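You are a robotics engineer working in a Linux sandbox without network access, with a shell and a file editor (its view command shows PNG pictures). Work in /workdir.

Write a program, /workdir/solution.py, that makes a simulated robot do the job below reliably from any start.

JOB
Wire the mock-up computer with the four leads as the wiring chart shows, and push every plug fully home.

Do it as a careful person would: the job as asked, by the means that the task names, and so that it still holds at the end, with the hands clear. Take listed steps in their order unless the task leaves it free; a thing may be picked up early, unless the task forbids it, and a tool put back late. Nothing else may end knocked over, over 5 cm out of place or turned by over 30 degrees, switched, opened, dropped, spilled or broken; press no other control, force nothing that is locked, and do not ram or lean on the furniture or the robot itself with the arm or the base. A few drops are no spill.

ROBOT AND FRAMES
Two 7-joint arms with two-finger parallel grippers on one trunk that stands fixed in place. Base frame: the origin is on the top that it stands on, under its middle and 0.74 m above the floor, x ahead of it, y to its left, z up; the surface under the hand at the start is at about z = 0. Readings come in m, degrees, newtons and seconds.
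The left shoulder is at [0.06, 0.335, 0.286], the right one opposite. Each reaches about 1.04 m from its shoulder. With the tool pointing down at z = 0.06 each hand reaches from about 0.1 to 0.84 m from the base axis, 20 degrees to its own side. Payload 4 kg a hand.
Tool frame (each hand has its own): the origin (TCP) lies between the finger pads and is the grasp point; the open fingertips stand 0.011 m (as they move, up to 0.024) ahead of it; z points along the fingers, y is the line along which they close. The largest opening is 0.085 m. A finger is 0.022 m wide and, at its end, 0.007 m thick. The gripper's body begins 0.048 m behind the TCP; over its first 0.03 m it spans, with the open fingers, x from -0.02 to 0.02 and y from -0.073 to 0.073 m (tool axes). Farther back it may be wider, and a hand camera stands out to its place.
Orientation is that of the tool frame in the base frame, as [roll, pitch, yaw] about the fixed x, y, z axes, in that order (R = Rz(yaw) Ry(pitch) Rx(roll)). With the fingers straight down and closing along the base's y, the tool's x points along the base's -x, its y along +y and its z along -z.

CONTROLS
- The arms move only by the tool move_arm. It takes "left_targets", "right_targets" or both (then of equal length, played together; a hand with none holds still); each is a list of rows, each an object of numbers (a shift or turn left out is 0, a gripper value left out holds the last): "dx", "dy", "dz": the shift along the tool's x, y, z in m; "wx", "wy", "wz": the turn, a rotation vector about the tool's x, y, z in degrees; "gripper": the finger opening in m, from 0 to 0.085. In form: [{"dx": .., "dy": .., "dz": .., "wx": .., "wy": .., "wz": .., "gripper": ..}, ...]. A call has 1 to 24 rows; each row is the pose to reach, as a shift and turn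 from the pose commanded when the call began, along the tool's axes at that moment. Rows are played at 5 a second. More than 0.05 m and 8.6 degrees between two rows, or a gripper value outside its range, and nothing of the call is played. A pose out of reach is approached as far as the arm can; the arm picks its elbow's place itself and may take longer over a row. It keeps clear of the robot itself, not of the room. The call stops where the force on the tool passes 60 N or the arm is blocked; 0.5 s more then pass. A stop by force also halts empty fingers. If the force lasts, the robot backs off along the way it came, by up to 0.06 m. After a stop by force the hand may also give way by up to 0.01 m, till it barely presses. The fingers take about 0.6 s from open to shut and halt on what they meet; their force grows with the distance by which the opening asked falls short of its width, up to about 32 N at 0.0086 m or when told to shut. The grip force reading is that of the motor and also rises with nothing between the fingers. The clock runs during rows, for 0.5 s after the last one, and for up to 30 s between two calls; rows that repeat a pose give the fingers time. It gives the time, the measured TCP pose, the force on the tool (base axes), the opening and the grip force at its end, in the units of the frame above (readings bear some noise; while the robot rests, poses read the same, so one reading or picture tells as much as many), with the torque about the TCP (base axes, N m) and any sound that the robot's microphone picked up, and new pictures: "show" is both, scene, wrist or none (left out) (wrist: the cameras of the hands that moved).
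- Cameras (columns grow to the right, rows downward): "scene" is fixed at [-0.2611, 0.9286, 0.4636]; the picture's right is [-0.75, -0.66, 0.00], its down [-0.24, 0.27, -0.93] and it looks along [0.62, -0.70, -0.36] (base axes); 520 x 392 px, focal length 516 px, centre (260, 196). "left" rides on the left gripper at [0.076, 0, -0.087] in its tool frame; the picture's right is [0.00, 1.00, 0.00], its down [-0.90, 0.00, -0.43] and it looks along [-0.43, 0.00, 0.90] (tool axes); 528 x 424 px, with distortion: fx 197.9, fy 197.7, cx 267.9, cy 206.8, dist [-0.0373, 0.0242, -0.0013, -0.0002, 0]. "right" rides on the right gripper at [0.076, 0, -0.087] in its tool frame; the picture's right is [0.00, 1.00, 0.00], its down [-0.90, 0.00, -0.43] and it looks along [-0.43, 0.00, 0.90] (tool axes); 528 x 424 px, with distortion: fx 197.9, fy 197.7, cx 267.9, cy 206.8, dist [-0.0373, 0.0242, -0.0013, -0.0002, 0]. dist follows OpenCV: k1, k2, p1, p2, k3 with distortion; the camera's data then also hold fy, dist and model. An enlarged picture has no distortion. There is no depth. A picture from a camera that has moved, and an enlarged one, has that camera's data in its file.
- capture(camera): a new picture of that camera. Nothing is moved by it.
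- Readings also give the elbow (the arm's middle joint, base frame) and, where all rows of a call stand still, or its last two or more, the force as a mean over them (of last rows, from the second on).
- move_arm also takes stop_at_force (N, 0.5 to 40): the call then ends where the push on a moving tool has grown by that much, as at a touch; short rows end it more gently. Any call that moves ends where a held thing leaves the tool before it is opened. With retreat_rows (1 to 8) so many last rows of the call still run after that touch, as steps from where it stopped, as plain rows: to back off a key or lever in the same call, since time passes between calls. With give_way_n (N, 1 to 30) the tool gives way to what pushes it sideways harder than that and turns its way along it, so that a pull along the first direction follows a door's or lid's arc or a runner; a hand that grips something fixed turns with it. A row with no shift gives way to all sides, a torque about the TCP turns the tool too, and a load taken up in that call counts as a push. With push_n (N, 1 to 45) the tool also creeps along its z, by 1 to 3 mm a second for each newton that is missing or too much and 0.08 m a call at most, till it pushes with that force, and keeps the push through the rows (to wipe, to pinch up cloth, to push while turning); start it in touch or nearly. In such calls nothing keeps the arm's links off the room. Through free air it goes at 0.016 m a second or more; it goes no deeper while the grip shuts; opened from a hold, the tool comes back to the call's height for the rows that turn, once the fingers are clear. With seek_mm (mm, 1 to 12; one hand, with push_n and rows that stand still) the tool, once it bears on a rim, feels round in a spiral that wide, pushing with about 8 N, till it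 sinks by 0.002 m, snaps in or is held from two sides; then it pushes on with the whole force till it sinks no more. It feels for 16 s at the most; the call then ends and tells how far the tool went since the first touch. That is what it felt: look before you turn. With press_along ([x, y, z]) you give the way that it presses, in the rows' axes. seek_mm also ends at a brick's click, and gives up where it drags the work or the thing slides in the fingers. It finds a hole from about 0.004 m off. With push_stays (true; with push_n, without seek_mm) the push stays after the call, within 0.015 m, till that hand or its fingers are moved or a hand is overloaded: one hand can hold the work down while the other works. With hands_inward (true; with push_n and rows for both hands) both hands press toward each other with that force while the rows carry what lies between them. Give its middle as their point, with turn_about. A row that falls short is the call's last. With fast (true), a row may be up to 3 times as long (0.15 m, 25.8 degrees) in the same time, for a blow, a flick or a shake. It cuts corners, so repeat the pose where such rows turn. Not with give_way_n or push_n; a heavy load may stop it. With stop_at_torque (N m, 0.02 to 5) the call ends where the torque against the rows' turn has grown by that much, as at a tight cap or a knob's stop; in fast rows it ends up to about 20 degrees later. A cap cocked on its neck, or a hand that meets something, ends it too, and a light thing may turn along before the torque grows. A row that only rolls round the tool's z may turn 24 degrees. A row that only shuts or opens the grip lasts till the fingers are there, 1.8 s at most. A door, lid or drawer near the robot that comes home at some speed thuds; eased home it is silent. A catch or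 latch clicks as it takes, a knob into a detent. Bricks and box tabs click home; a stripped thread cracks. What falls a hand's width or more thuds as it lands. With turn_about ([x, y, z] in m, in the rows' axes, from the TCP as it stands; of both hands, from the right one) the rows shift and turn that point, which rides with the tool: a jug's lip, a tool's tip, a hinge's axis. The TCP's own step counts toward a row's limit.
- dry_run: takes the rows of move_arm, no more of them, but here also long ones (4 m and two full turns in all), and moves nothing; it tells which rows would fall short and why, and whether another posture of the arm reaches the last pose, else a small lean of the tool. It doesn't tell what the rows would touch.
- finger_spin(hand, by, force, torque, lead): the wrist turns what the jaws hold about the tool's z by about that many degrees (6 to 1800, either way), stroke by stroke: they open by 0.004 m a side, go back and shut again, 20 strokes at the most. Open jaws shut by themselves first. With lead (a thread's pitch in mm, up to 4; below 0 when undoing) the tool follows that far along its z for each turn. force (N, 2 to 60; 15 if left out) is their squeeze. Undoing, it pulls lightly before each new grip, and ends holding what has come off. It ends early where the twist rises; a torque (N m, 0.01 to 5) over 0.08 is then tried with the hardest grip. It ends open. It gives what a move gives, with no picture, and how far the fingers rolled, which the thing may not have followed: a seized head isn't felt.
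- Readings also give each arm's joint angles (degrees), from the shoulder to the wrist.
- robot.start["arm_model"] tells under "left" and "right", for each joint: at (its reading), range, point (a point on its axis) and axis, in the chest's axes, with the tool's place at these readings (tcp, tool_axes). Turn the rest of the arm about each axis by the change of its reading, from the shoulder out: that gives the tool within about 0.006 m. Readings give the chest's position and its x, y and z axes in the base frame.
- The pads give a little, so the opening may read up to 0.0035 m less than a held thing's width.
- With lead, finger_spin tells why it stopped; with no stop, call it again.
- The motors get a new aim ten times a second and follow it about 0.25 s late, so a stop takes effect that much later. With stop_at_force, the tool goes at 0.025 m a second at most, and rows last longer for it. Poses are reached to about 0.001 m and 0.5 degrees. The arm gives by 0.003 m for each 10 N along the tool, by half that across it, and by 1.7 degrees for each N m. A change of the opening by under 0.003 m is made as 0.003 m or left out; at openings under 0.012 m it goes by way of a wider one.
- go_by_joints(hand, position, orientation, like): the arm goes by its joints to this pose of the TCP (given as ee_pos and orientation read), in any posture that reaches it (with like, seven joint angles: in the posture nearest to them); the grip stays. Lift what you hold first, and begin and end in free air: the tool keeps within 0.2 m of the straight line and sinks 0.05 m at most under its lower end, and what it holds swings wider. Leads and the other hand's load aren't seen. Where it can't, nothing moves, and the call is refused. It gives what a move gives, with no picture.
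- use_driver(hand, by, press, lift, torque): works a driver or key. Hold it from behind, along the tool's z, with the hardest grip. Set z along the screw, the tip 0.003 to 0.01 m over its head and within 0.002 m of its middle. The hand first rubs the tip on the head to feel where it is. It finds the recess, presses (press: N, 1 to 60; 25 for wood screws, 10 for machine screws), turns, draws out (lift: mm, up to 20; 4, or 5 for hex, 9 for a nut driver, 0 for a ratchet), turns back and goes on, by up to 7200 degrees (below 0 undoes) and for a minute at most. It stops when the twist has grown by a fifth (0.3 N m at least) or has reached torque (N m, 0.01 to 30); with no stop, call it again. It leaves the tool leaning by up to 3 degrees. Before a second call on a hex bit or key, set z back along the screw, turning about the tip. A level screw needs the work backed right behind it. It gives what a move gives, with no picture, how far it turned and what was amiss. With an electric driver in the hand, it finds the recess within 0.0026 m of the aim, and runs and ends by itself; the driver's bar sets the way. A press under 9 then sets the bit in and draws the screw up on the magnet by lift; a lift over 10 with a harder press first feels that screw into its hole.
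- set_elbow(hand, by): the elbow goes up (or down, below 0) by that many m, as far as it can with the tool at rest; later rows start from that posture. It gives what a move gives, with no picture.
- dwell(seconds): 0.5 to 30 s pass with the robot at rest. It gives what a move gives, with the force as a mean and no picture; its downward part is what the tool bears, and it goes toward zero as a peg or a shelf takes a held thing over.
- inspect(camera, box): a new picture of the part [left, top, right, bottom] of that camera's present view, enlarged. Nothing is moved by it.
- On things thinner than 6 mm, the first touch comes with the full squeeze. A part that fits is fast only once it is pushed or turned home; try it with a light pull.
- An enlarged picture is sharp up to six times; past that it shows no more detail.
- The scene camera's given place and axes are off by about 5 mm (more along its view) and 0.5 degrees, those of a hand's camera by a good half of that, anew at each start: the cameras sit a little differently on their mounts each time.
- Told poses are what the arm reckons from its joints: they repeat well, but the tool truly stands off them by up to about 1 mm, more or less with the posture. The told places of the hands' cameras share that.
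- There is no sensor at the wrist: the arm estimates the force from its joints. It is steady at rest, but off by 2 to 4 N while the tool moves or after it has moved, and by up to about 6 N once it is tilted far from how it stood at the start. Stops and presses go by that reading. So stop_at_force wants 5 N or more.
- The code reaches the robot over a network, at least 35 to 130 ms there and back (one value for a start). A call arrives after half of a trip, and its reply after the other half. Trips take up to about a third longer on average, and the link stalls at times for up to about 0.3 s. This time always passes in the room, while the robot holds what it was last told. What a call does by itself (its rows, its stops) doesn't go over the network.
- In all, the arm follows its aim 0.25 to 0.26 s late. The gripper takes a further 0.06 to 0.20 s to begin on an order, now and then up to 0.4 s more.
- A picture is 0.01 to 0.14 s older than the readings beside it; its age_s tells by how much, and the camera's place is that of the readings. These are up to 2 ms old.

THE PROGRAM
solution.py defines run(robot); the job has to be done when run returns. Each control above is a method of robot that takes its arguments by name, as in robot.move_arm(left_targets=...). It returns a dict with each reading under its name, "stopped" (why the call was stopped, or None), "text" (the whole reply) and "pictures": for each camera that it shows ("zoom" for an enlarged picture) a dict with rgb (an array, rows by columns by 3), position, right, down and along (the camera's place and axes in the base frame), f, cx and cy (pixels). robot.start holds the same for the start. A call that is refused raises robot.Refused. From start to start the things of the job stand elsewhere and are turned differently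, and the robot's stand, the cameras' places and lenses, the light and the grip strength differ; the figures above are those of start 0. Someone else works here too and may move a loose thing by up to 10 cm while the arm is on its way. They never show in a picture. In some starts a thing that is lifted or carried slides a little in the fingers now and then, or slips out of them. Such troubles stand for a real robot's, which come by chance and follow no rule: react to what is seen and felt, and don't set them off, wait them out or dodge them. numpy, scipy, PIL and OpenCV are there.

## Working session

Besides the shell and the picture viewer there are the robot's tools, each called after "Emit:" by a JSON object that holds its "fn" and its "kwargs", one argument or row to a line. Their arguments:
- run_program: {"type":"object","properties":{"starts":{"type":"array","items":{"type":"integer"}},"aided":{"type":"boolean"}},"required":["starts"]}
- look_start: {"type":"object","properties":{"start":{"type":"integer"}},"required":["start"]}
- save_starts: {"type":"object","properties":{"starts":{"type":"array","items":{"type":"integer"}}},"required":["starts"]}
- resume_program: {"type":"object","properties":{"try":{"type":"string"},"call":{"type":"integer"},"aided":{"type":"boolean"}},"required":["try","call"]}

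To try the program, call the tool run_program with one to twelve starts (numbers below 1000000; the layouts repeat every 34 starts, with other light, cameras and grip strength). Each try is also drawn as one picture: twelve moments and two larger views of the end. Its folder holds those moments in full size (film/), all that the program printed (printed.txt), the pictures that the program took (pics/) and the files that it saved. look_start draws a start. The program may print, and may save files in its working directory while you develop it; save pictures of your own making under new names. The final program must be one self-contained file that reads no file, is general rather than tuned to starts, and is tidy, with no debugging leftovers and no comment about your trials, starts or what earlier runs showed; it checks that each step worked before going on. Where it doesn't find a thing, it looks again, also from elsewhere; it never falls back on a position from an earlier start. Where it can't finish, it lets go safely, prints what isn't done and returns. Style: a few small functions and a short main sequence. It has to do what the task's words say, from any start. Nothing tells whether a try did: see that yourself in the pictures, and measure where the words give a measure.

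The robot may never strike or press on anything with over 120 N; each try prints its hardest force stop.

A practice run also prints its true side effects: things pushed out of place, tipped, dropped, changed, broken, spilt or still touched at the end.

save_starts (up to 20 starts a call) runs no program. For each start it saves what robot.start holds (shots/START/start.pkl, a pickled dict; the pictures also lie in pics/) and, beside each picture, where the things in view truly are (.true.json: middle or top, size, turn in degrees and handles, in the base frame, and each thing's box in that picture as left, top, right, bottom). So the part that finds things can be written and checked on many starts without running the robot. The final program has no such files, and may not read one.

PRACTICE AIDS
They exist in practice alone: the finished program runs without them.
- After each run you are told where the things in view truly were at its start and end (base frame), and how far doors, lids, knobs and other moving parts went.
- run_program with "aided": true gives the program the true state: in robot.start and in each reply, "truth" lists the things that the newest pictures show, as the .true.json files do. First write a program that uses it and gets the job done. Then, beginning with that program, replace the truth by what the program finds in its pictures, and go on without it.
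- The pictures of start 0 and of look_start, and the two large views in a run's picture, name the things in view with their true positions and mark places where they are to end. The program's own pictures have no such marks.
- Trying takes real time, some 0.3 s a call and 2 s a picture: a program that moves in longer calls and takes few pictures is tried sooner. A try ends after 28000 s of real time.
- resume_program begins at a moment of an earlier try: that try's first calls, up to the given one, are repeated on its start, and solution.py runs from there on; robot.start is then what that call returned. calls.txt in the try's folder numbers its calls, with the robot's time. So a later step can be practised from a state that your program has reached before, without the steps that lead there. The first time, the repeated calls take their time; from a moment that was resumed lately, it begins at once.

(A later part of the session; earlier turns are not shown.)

```bash
cd /workdir && cat build.sh && wc -l src/*.py && cat src/a_base.py src/b_see.py
```

```text
cd /workdir && cat src/a_base.py src/b_see.py src/c_hand.py src/d_job.py src/dbg.py > solution.py && python -c "import ast;ast.parse(open('solution.py').read())"
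   143 src/a_base.py
   231 src/b_see.py
    90 src/c_hand.py
   542 src/d_job.py
   403 src/d_job_v1.py
   522 src/d_job_v2.py
    49 src/dbg.py
    18 src/e3.py
    13 src/e4.py
    19 src/e5.py
    26 src/e6.py
    29 src/e7.py
  2085 total
"""Wires the mock-up computer with its four leads, using the left arm and the camera on its hand."""
from collections import Counter, namedtuple
from contextlib import suppress
from functools import cached_property
from itertools import product

import cv2
import numpy as np
from scipy.optimize import least_squares
from scipy.spatial.transform import Rotation as Rot

MM = 0.001
X, Y, Z = np.eye(3)

# The rig's frame has its origin on the bench under the units' faces, x into them and y to the left.
# A plug's frame has its origin on the front of its body and x along its metal tip.
Lead = namedtuple('Lead', 'width height tip hole loop sockets')
LEADS = {
    'green': Lead(.011, .011, .014, (.0045, .0045), .13, ('COMPUTER SOUND', 'SPEAKER IN')),
    'red': Lead(.012, .012, .009, (.0066, .0066), .18, ('BATTERY OUT', 'COMPUTER POWER')),
    'yellow': Lead(.021, .011, .009, (.0152, .0057), .165, ('COMPUTER VIDEO', 'MONITOR IN')),
    'blue': Lead(.017, .010, .009, (.0132, .0057), .19, ('DRIVE DATA', 'COMPUTER USB')),
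}
SOCKET_Y = {'DRIVE DATA': .177, 'MONITOR IN': -.157, 'COMPUTER VIDEO': .031, 'COMPUTER USB': .069,
            'BATTERY OUT': .244, 'COMPUTER POWER': .107, 'COMPUTER SOUND': -.045, 'SPEAKER IN': -.277}
SOCKET_Z = .034
COLOUR_AT = {name: colour for colour, lead in LEADS.items() for name in lead.sockets}
BODY, RELIEF, CABLE = .0288, .0101, .004
MIDDLE = np.array([-.015, 0, 0])
SPINE = np.array([[.009, 0, 0], MIDDLE, [-BODY, 0, 0]])

FINGERTIP = .024
SHOULDER, WRIST, NEAREST = np.array([.06, .335, .286]), .31, .265
FEET = np.array([[.06, .335, 0], [0, 0, 0], [.06, -.335, 0]])
POSTURE = [-45, 20, -45, 120, -145, -50, -20]
OPEN, STANDOFF = .085, .035


class Setback(Exception):
    """A step didn't work."""


# ---------------------------------------------------------------- geometry

def rot(axis, degrees):
    return Rot.from_euler(axis, degrees, degrees=True)


def down(heading=0., lean=0.):
    """The tool pointing down, its camera behind it; with lean it points that far ahead."""
    return rot('z', heading) * rot('y', 180 - lean)


def lattice(*axes):
    """All combinations of the values; an axis with a single value takes no dimension."""
    return np.stack(np.meshgrid(*axes, indexing='ij'), -1).squeeze()


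def span(low, high, step):
    return low + step * np.arange(round((high - low) / step) + 1)


class Pose:
    def __init__(self, at, turn=Rot.identity()):
        self.at, self.turn = np.array(at, float), turn

    def __call__(self, points):
        return self.at + np.asarray(points) @ self.turn.as_matrix().T

    def __mul__(self, other):
        return Pose(self(other.at), self.turn * other.turn)

    def __add__(self, shift):
        return Pose(self.at + shift, self.turn)

    def inv(self):
        return Pose(-self.turn.inv().apply(self.at), self.turn.inv())

    def angles(self):
        """Roll, pitch and heading in degrees."""
        return self.turn.as_euler('xyz', degrees=True)


def headroom(tool):
    """How far the tool has to rise so that the wrist isn't too near the shoulder."""
    x, y, z = tool([0, 0, -WRIST]) - SHOULDER
    inside = NEAREST ** 2 - x * x - y * y
    return max(0., np.sqrt(inside) - z) if inside > 0 else 0.


class View:
    """A picture and its camera, corrected for how the camera sits on its mount."""

    def __init__(self, picture, mount, wood=None):
        self.picture, self.wood = picture, wood
        axes = np.array([picture['right'], picture['down'], picture['along']], float)
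        self.centre = picture['position'] + mount[:3] @ axes
        self.axes = Rot.from_rotvec(mount[3:]).as_matrix() @ axes

    def project(self, points):
        lens = self.picture
        x, y, z = np.moveaxis((points - self.centre) @ self.axes.T, -1, 0)
        x, y = x / z, y / z
        k1, k2, p1, p2, k3 = lens.get('dist', np.zeros(5))
        r2 = x * x + y * y
        gain = 1 + r2 * (k1 + r2 * (k2 + r2 * k3))
        u = x * gain + 2 * p1 * x * y + p2 * (r2 + 2 * x * x)
        v = y * gain + 2 * p2 * x * y + p1 * (r2 + 2 * y * y)
        return np.stack([lens['cx'] + lens['f'] * u, lens['cy'] + lens.get('fy', lens['f']) * v], -1)

    def scale(self, point):
        """Pixels to a metre at that point."""
        return self.picture['f'] / ((point - self.centre) @ self.axes[2])

    @cached_property
    def rgb(self):
        return cv2.GaussianBlur(self.picture['rgb'].astype(np.float32), (0, 0), .8)

    @cached_property
    def masks(self):
        """For each lead's colour the pixels that have it, judged against the bench's wood."""
        red, green, blue = np.moveaxis(np.log((self.rgb + 4) / self.wood), -1, 0)
        u, v = green - red, blue - green
        glare = self.rgb[..., 0] > 250
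        masks = {'red': (u < -.38) & (v > -.3), 'green': (u > .3) & (v < .15), 'blue': (u > .2) & (v > .5),
                 'yellow': (v < -.33 + .15 * glare) & (u > .15 * v - .1) & (u < .25)}
        return {colour: mask.astype(np.float32) for colour, mask in masks.items()}

    def tint(self, colour):
        """An image that is high on that colour and about zero on the wood, in light or shade."""
        weights = {'red': (1, -1, 0), 'green': (-1, 1, 0), 'blue': (-.5, -.5, 1), 'yellow': (0, 1, -1)}
        return np.float32(self.rgb / self.wood @ weights[colour])

    def shows(self, colour, points):
        return sample(self.masks[colour], self.project(points))


def sample(image, pixels):
    """The image's values at those pixels; zero outside of it."""
    flat = pixels.reshape(len(pixels), -1, 2).astype(np.float32)
    return cv2.remap(image, flat, None, cv2.INTER_LINEAR).reshape(pixels.shape[:-1] + image.shape[2:])


# ---------------------------------------------------------------- seeing the rig

def unit_rim(inner, outer, inset):
    """Points that far inside the bottom, the back and the outer edge of a unit at the end of the rig."""
    across = np.linspace(inner, outer, 9)[1:-1]
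    return ([(0, y, .02 + inset) for y in across] + [(.065 - inset, y, .063) for y in across]
            + [(x, outer - np.sign(outer) * inset, .063) for x in span(.008, .058, .01)])


def match_rig(view, near, reach, step):
    """The rig's pose that best fits its blue battery and its green speaker, and how well (0 to 1)."""
    places = near + lattice(span(-reach[0], reach[0], step), span(-reach[1], reach[1], step), 0).reshape(-1, 1, 3)
    fit = 1
    for colour, edges in (('blue', (.222, .305)), ('green', (-.244, -.309))):
        contrast = [np.sign(inset) * view.shows(colour, places + unit_rim(*edges, inset * MM)).mean(1)
                    for inset in (-12, -8, -4, -1.5, 1.5, 4, 8, 12)]
        fit = fit * np.sqrt(np.clip(2 * np.mean(contrast, 0), 0, 1))
    return Pose(places[fit.argmax(), 0]), fit.max()


def socket_pose(rig, socket):
    return rig * Pose([0, SOCKET_Y[socket], SOCKET_Z])


def match_socket(view, rig, socket, reach):
    """The middle of a socket, a dark hole in a light rim, and how well it matches (0 to 1)."""
    step, rim = .1 * MM, .7 * MM
    wide, high = np.array(LEADS[COLOUR_AT[socket]].hole) / 2

    def patch(margin):
        return lattice(0, span(-wide - margin, wide + margin, step), span(-high - margin, high + margin, step))

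    _, y, z = np.moveaxis(np.abs(patch(MM)), -1, 0)
    beyond = np.hypot(y, z) - wide if wide == high else np.maximum(y - wide, z - high)
    pattern = cv2.GaussianBlur(np.float32((beyond > 0) & (beyond < rim)), (0, 0), 1.2)
    used = np.float32((beyond > -1.5 * MM) & (beyond < rim))
    face = socket_pose(rig, socket)
    grey = sample(view.rgb.mean(2), view.project(face(patch(MM + reach))))
    fit = np.nan_to_num(cv2.matchTemplate(grey, pattern, cv2.TM_CCOEFF_NORMED, mask=used), posinf=0, neginf=0)
    peak = np.array(np.unravel_index(fit.argmax(), fit.shape))
    return face(np.r_[0, peak * step - reach]), fit.max()


def adjust(rough, sightings):
    """The rig's pose and the camera's mounting error that best explain the sockets seen so far."""
    spread = np.r_[2 * MM, 2 * MM, 4 * MM, np.radians([.3] * 3), 6 * MM, 6 * MM, 1.]

    def unpack(values):
        values = values * spread
        return Pose(rough.at + [*values[6:8], 0], rot('z', values[8]) * rough.turn), values[:6]

    def misses(values):
        rig, mount = unpack(values)
        result = [values]
        for socket, picture, pixel in sightings:
            view, point = View(picture, mount), socket_pose(rig, socket).at
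            result.append((view.project(point) - pixel) / view.scale(point) / (.15 * MM))
        return np.concatenate(result)

    return unpack(least_squares(misses, np.zeros(9), loss='soft_l1', f_scale=2).x)


def fit_rig(rough, pictures):
    """The rig's pose and the mounting error from a picture of each socket, in ever narrower searches."""
    rig, mount = rough, np.zeros(6)
    for count, reach, least in ((2, .014, .7), (8, .008, .45), (8, .005, .6), (8, .002, .8)):
        sightings = []
        for socket, picture in zip(SOCKET_Y, pictures[:count]):
            view = View(picture, mount)
            found, fit = match_socket(view, rig, socket, reach)
            if fit > least:
                sightings.append((socket, picture, view.project(found)))
        rig, mount = adjust(rough, sightings)
    return rig, mount, len(sightings)


# ---------------------------------------------------------------- seeing plugs and cables

def match_plug(mask, step, width, headings):
    """For a map with cells that far apart: how well a plug's middle fits at each cell, and its heading."""
    cells = lattice(span(-.04, .04, step), span(-.04, .04, step), 0)
    fits = []
    for heading in headings:
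        x, y, _ = np.moveaxis(Pose(MIDDLE, rot('z', -heading))(cells), -1, 0)
        y = np.abs(y)
        body = (x < 0) & (x > -BODY) & (y < width / 2)
        tail = (x < -BODY - 2 * MM) & (x > -.048) & (y < 2 * MM)
        front = (x > 3 * MM) & (x < .011) & (y < 5 * MM)
        sides = (x < 0) & (x > -BODY) & (y > width / 2 + 3 * MM) & (y < width / 2 + 7 * MM)
        neck = (x < -BODY - 4 * MM) & (x > -.046) & (y > 6.5 * MM) & (y < .012)
        parts = ((body, .8), (tail, .2), (front, -.3), (sides, -.5), (neck, -.3))
        pattern = sum(weight * part / part.sum() for part, weight in parts)
        fits.append(cv2.filter2D(mask, -1, np.float32(pattern), borderType=cv2.BORDER_CONSTANT))
    return np.max(fits, 0), np.asarray(headings)[np.argmax(fits, 0)]


def plug_at(middle, heading):
    return Pose(middle, rot('z', heading)) * Pose(-MIDDLE)


def plug_corners(lead):
    """The corners of a plug's body and of its strain relief."""
    def octagon(x, shrink, bevel):
        wide, high = lead.width / 2 - shrink - .15 * MM, lead.height / 2 - shrink - .1 * MM
        return [(x, a * (wide - cut), b * (high - bevel + cut)) for a, b, cut in product((1, -1), (1, -1), (0, bevel))]

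    def circle(x, radius):
        return [(x, radius * np.cos(angle), radius * np.sin(angle)) for angle in np.arange(16) * np.pi / 8]

    body = octagon(0, 0, 1.45 * MM) + octagon(2.1 * MM - BODY, 0, 1.45 * MM) + octagon(-BODY, 1.2 * MM, 1.7 * MM)
    return np.array(body), np.array(circle(-BODY, 3.75 * MM) + circle(-BODY - RELIEF, 2.7 * MM))


def outline(view, lead, plug):
    """Points of the plug along its outline in the picture, and the outline's outward directions there."""
    hulls = []
    for corners in plug_corners(lead):
        pixels = np.float32(view.project(plug(corners)))
        order = cv2.convexHull(pixels, returnPoints=False)[:, 0]
        hulls.append((corners[order], pixels[order]))
    points, outward = [], []
    for (corners, pixels), (_, other) in zip(hulls, hulls[::-1]):
        for a, b, start, end in zip(corners, np.roll(corners, -1, 0), pixels, np.roll(pixels, -1, 0)):
            count = max(1, round(np.linalg.norm(b - a) / MM))
            along = (end - start) / (np.linalg.norm(end - start) + 1e-9)
            for part in (np.arange(count) + .5) / count:
                if cv2.pointPolygonTest(other, (start + part * (end - start)).tolist(), True) < -1.5:
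                    points.append(a + part * (b - a))
                    outward.append((along[1], -along[0]))
    return np.array(points), np.array(outward)


def find_edges(view, colour, pixels, outward, reach):
    """Where the colour ends along each of those directions, and whether it does within reach."""
    steps = span(-reach - 3, reach + 3, .5)
    lines = pixels[:, None] + steps[:, None] * outward[:, None]
    tint, mask = sample(view.tint(colour), lines), sample(view.masks[colour], lines)
    drop = (tint[:, 4:-8] - tint[:, 8:-4]) * (mask[:, :-12] > .5) * (mask[:, 12:] < .5)
    steps = steps[6:-6]
    best = (drop * (1 - .4 * np.abs(steps) / reach)).argmax(1)
    peak = drop[np.arange(len(drop)), best]
    weight = np.clip(drop - peak[:, None] / 2, 0, None) * (np.abs(steps - steps[best, None]) <= 2)
    return pixels + (weight @ steps / (weight.sum(1) + 1e-9))[:, None] * outward, peak > 0


def fit_plug(views, colour, guess, spread, hidden=(0, 0)):
    """The plug's pose that fits its outlines, and the share of them that it explains.

    spread tells how far the guess may be off along (mm) and about (degrees) the plug's axes.
    hidden is a stretch of its length that doesn't show."""
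    spread = np.r_[np.array(spread[:3]) * MM, np.radians(spread[3:])]

    def moved(change):
        change = change * spread
        return guess * Pose(MIDDLE + change[:3], Rot.from_rotvec(change[3:])) * Pose(-MIDDLE)

    def misses(change):
        plug = moved(change)
        return np.concatenate([((view.project(plug(points)) - edges) * outward).sum(1) / view.scale(plug.at)
                               for view, points, outward, edges in seen])

    change = np.zeros(6)
    for reach in np.array([5, 3, 1.5, .8, .6]) * MM:
        plug, seen, total = moved(change), [], 0
        for view in views:
            points, outward = outline(view, LEADS[colour], plug)
            edges, found = find_edges(view, colour, view.project(plug(points)), outward, reach * view.scale(plug.at))
            used = (points[:, 0] <= hidden[0]) | (points[:, 0] >= hidden[1])
            seen.append((view, points[used & found], outward[used & found], edges[used & found]))
            total += used.sum()
        change = least_squares(lambda c: np.r_[np.arcsinh(misses(c) / (.2 * reach)), c], change).x
    return moved(change), (np.abs(misses(change)) < .35 * MM).sum() / total


def measure_plug(views, colour, near):
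    """The pose of the plug that lies near that point, from close views, and how well it fits."""
    lead, best = LEADS[colour], []
    for height in span(lead.height / 2, .04, .008):
        cells = lattice(near[0] + span(-.06, .06, MM), near[1] + span(-.06, .06, MM), height)
        mask = np.mean([view.shows(colour, cells) for view in views], 0)
        fit, heading = match_plug(mask, MM, lead.width, span(-180, 172, 8))
        fit -= 5 * np.linalg.norm((cells - near)[..., :2], axis=-1) + 2 * height
        cell = np.unravel_index(fit.argmax(), fit.shape)
        best.append((fit[cell], plug_at(cells[cell], heading[cell])))
    guess = max(best, key=lambda found: found[0])[1]
    fits = [fit_plug(views, colour, guess, (5, 5, 5, 5, 15, 8))]
    if fits[0][1] < .8:
        fits += [fit_plug(views, colour, guess * Pose([0, 0, 0], rot('x', roll)), (5, 5, 5, 15, 15, 8))
                 for roll in (-35, 35, -75, 75)]
    return max(fits, key=lambda found: found[1] + .05 * (found is fits[0]))


def in_line_with(view, colour, plug, points, margin):
    """Whether those points are seen within that margin of the plug's outline."""
    shape = np.zeros(view.rgb.shape[:2], np.float32)
    for corners in plug_corners(LEADS[colour]):
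        cv2.fillConvexPoly(shape, cv2.convexHull(np.int32(view.project(plug(corners)).round())), 1)
    size = 2 * round(margin * view.scale(plug.at)) + 1
    return sample(cv2.dilate(shape, np.ones((size, size))), view.project(points)) > .5


def cable_points(views, colour, plug):
    """For each colour, points on the cables around the plug, at the height where the views agree on them."""
    middle = plug([-.04, 0, 0])
    cells = lattice(middle[0] + span(-.06, .06, 2 * MM), middle[1] + span(-.06, .06, 2 * MM), span(-.008, .046, 2 * MM))
    hidden = np.array([in_line_with(view, colour, plug, cells, 1.5 * MM) for view in views])
    points = {}
    for other in LEADS:
        seen = np.array([view.shows(other, cells) > .5 for view in views])
        if other == colour:
            seen &= ~hidden
        solid = (seen | hidden).all(0) & (seen.sum(0) >= 2)
        found = solid.sum(2) >= 2
        points[other] = (cells * solid[..., None]).sum(2)[found] / solid.sum(2)[found, None]
        points[other][points[other][:, 2] < 6 * MM, 2] = CABLE / 2
    return points


def follow_cable(points, plug):
    """Poses along the first stretch of a plug's own cable."""
    here, ahead = plug([-BODY - RELIEF, 0, 0]), plug.turn.apply(X)
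    for _ in range(7):
        guess = here - 8 * MM * ahead
        near = points[np.linalg.norm((points - guess)[:, :2], axis=1) < 6 * MM]
        found = near.mean(0) if len(near) >= 4 else guess
        ahead = ahead + (here - found) * [1, 1, 0] / (8 * MM)
        here, ahead = found, ahead / np.linalg.norm(ahead)
        if len(near) >= 4:
            yield Pose(here, rot('z', np.degrees(np.arctan2(ahead[1], ahead[0]))))
```

```bash
cd /workdir && cat src/c_hand.py src/dbg.py
```

```text
# ---------------------------------------------------------------- the arm

class Hand:
    """One arm, with the pose it was last told (aim) and its latest readings."""

    def __init__(self, robot, side):
        self.robot, self.side = robot, side
        self.read(robot.start)
        self.aim = self.pose
        self.lens = robot.start['pictures'][side]
        axes = np.transpose([self.lens[key] for key in ('right', 'down', 'along')])
        self.camera = self.pose.inv() * Pose(self.lens['position'], Rot.from_matrix(axes))
        self.mount, self.wood = np.zeros(6), None

    def read(self, reply):
        turn = rot('xyz', reply[self.side + '_orientation'])
        self.pose = Pose(reply[self.side + '_ee_pos'], turn)
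        self.force = np.array(reply[self.side + '_ft_force'])
        self.opening = reply[self.side + '_gripper_width']
        self.joints = reply[self.side + '_joint angles']
        self.snapped = any(line.startswith('heard') and 'snap' in line for line in reply['text'].splitlines())
        self.stopped = reply.get('stopped') or ('short by' in reply['text'] and 'out of reach') or ''

    def play(self, poses, grip=None, **options):
        """Plays the poses as rows; tells whether it got through them."""
        for first in range(0, len(poses), 24):
            steps = [self.aim.inv() * pose for pose in poses[first:first + 24]]
            rows = [dict(zip(('dx', 'dy', 'dz', 'wx', 'wy', 'wz'),
                             np.r_[step.at, step.turn.as_rotvec(degrees=True)].tolist())) for step in steps]
            if grip is not None:
                rows[0]['gripper'] = float(grip)
            self.read(self.robot.move_arm(**{self.side + '_targets': rows}, **options))
            self.aim = self.pose if self.stopped else self.aim * steps[-1]
            if self.stopped:
                return False
        return True

    def move(self, *goals, step=.03, hold=1, **options):
        """Goes through the goals on straight lines; tells whether it arrived."""
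        poses = [self.aim]
        for goal in goals:
            start = poses[-1]
            shift, turn = goal.at - start.at, (goal.turn * start.turn.inv()).as_rotvec()
            count = int(max(np.linalg.norm(shift) / step, np.degrees(np.linalg.norm(turn)) / 7)) + 1
            poses += [Pose(start.at + part * shift, Rot.from_rotvec(part * turn) * start.turn)
                      for part in np.arange(1, count + 1) / count]
        played = self.play(poses[1:] + poses[-1:] * hold, **options)
        miss, self.aim = goals[-1].inv() * self.pose, self.pose
        return played and np.linalg.norm(miss.at) < 7 * MM and miss.turn.magnitude() < np.radians(4)

    def travel(self, goal, **options):
        """Goes to a pose in free air, or above it, and over the zone that is too near the shoulder."""
        start = self.aim
        turn = (goal.turn * start.turn.inv()).as_rotvec()
        way = [Pose(start.at + part * (goal.at - start.at), Rot.from_rotvec(part * turn) * start.turn)
               for part in np.linspace(0, 1, 2 + int(np.linalg.norm(goal.at - start.at) / .06))[1:]]
        return self.move(*[pose + headroom(pose) * Z for pose in way], **options)

    def squeeze(self, opening):
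        self.play([self.aim] * 4, grip=opening)

    def take_posture(self):
        """Turns the wrist over: in that posture the arm reaches the whole rig."""
        for start, goal in product((.3, .2, .1), (.05, .12, -.02)):
            self.move(Pose([.33, start, .36], down()))
            try:
                self.read(self.robot.go_by_joints(hand=self.side, position=[.33, goal, .33],
                                                  orientation=[180, 0, 180], like=POSTURE))
            except self.robot.Refused:
                continue
            self.aim = self.pose
            return
        raise Setback('the arm found no way into its working posture')

    def look(self, box=None):
        if box is None:
            return View(self.robot.capture(camera=self.side)['pictures'][self.side], self.mount, self.wood)
        return View(self.robot.inspect(camera=self.side, box=box)['pictures']['zoom'], self.mount, self.wood)

    def look_at(self, point, radius):
        """An enlarged picture of what lies within about that radius of the point."""
        camera = self.pose * self.camera
        right, below, along = camera.turn.as_matrix().T
        view = View(dict(self.lens, position=camera.at, right=right, down=below, along=along), self.mount)
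        size = np.array(self.lens['rgb'].shape[1::-1])
        half = np.clip(radius * view.scale(point), 35, 200) * size / size[1]
        middle = np.clip(view.project(point), half, size - half)
        return self.look(np.r_[middle - half, middle + half].round().astype(int).tolist())




# ---- development logging (not part of the final program)
import pickle as _pickle, inspect as _inspect
LIMIT = 600
np.set_printoptions(precision=3, suppress=True, linewidth=200)
_look = Hand.look
def _logged_look(self, box=None):
    view = _look(self, box)
    names = [f.function for f in _inspect.stack(0)[1:6] if f.function not in ('look_at', '<listcomp>')]
    pic = dict(view.picture); pic['rgb'] = cv2.imencode('.png', pic['rgb'])[1]
    with open('log.pkl', 'ab') as f:
        _pickle.dump(dict(tag=names[0], by=names[1], picture=pic, mount=self.mount.copy(), wood=self.wood, at=self.pose.at, turn=self.pose.turn.as_quat(), opening=self.opening, truth=self.robot.truth, call=self.robot.calls), f)
    return view
Hand.look = _logged_look
class Spy:
    def __init__(self, robot):
        self._robot, self.calls, self.truth, self.last = robot, 0, None, robot.start
        self.start, self.Refused = robot.start, robot.Refused
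    def __getattr__(self, name):
        f = getattr(self._robot, name)
        def call(**kw):
            self.calls += 1
            r = f(**kw)
            if 'left_joint angles' in r:
                self.last = r
                why = [l for l in r['text'].splitlines() if 'out of reach' in l]
                who = '<'.join(f.function for f in _inspect.stack(0)[1:7] if f.function not in ('play', 'move', '<genexpr>', '<listcomp>', 'wire', 'work_on', 'run'))[:30]
                with open('moves.txt', 'a') as out:
                    out.write(('%d %.0f %s %s %s q%s f%s o%.1f %s %s\n' % (self.calls, r['time'], who, np.round(np.array(r['left_ee_pos']) * 1000).astype(int).tolist(), np.round((rot('xyz', r['left_orientation']) * down().inv()).as_euler('xyz', degrees=True)).astype(int).tolist(), np.round(r['left_joint angles']).astype(int).tolist(), np.round(r['left_ft_force']).astype(int).tolist(), r['left_gripper_width'] * 1000, why[0][58:200] if why else '', r.get('stopped') or '')).replace(', ', ' '))
                if why: note('   [call %d %s]' % (self.calls, why[0][58:200]))
            if 'truth' in r: self.truth = r['truth']
            if r.get('stopped'): note('   [call %d stopped: %s]' % (self.calls, r['stopped'][:90]))
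            h = [l for l in r['text'].splitlines() if l.startswith('heard') and 'snap' not in l]
            if h: note('   [call %d %s]' % (self.calls, h))
            if self.calls > LIMIT: raise SystemExit
            return r
        return call
_run = run
def run(robot):
    try: _run(Spy(robot))
    except SystemExit: print('LIMIT')
trace = []
def note(*a):
    with open('notes.txt', 'a') as f:
        f.write(' '.join(' '.join(str(np.round(x, 3 if np.abs(x).max() < 1 else 1) if isinstance(x, np.ndarray) else round(x, 2) if isinstance(x, float) else x).split()) for x in a) + '\n')
_print = print
def print(*a):
    note(*a); _print(*a)
```

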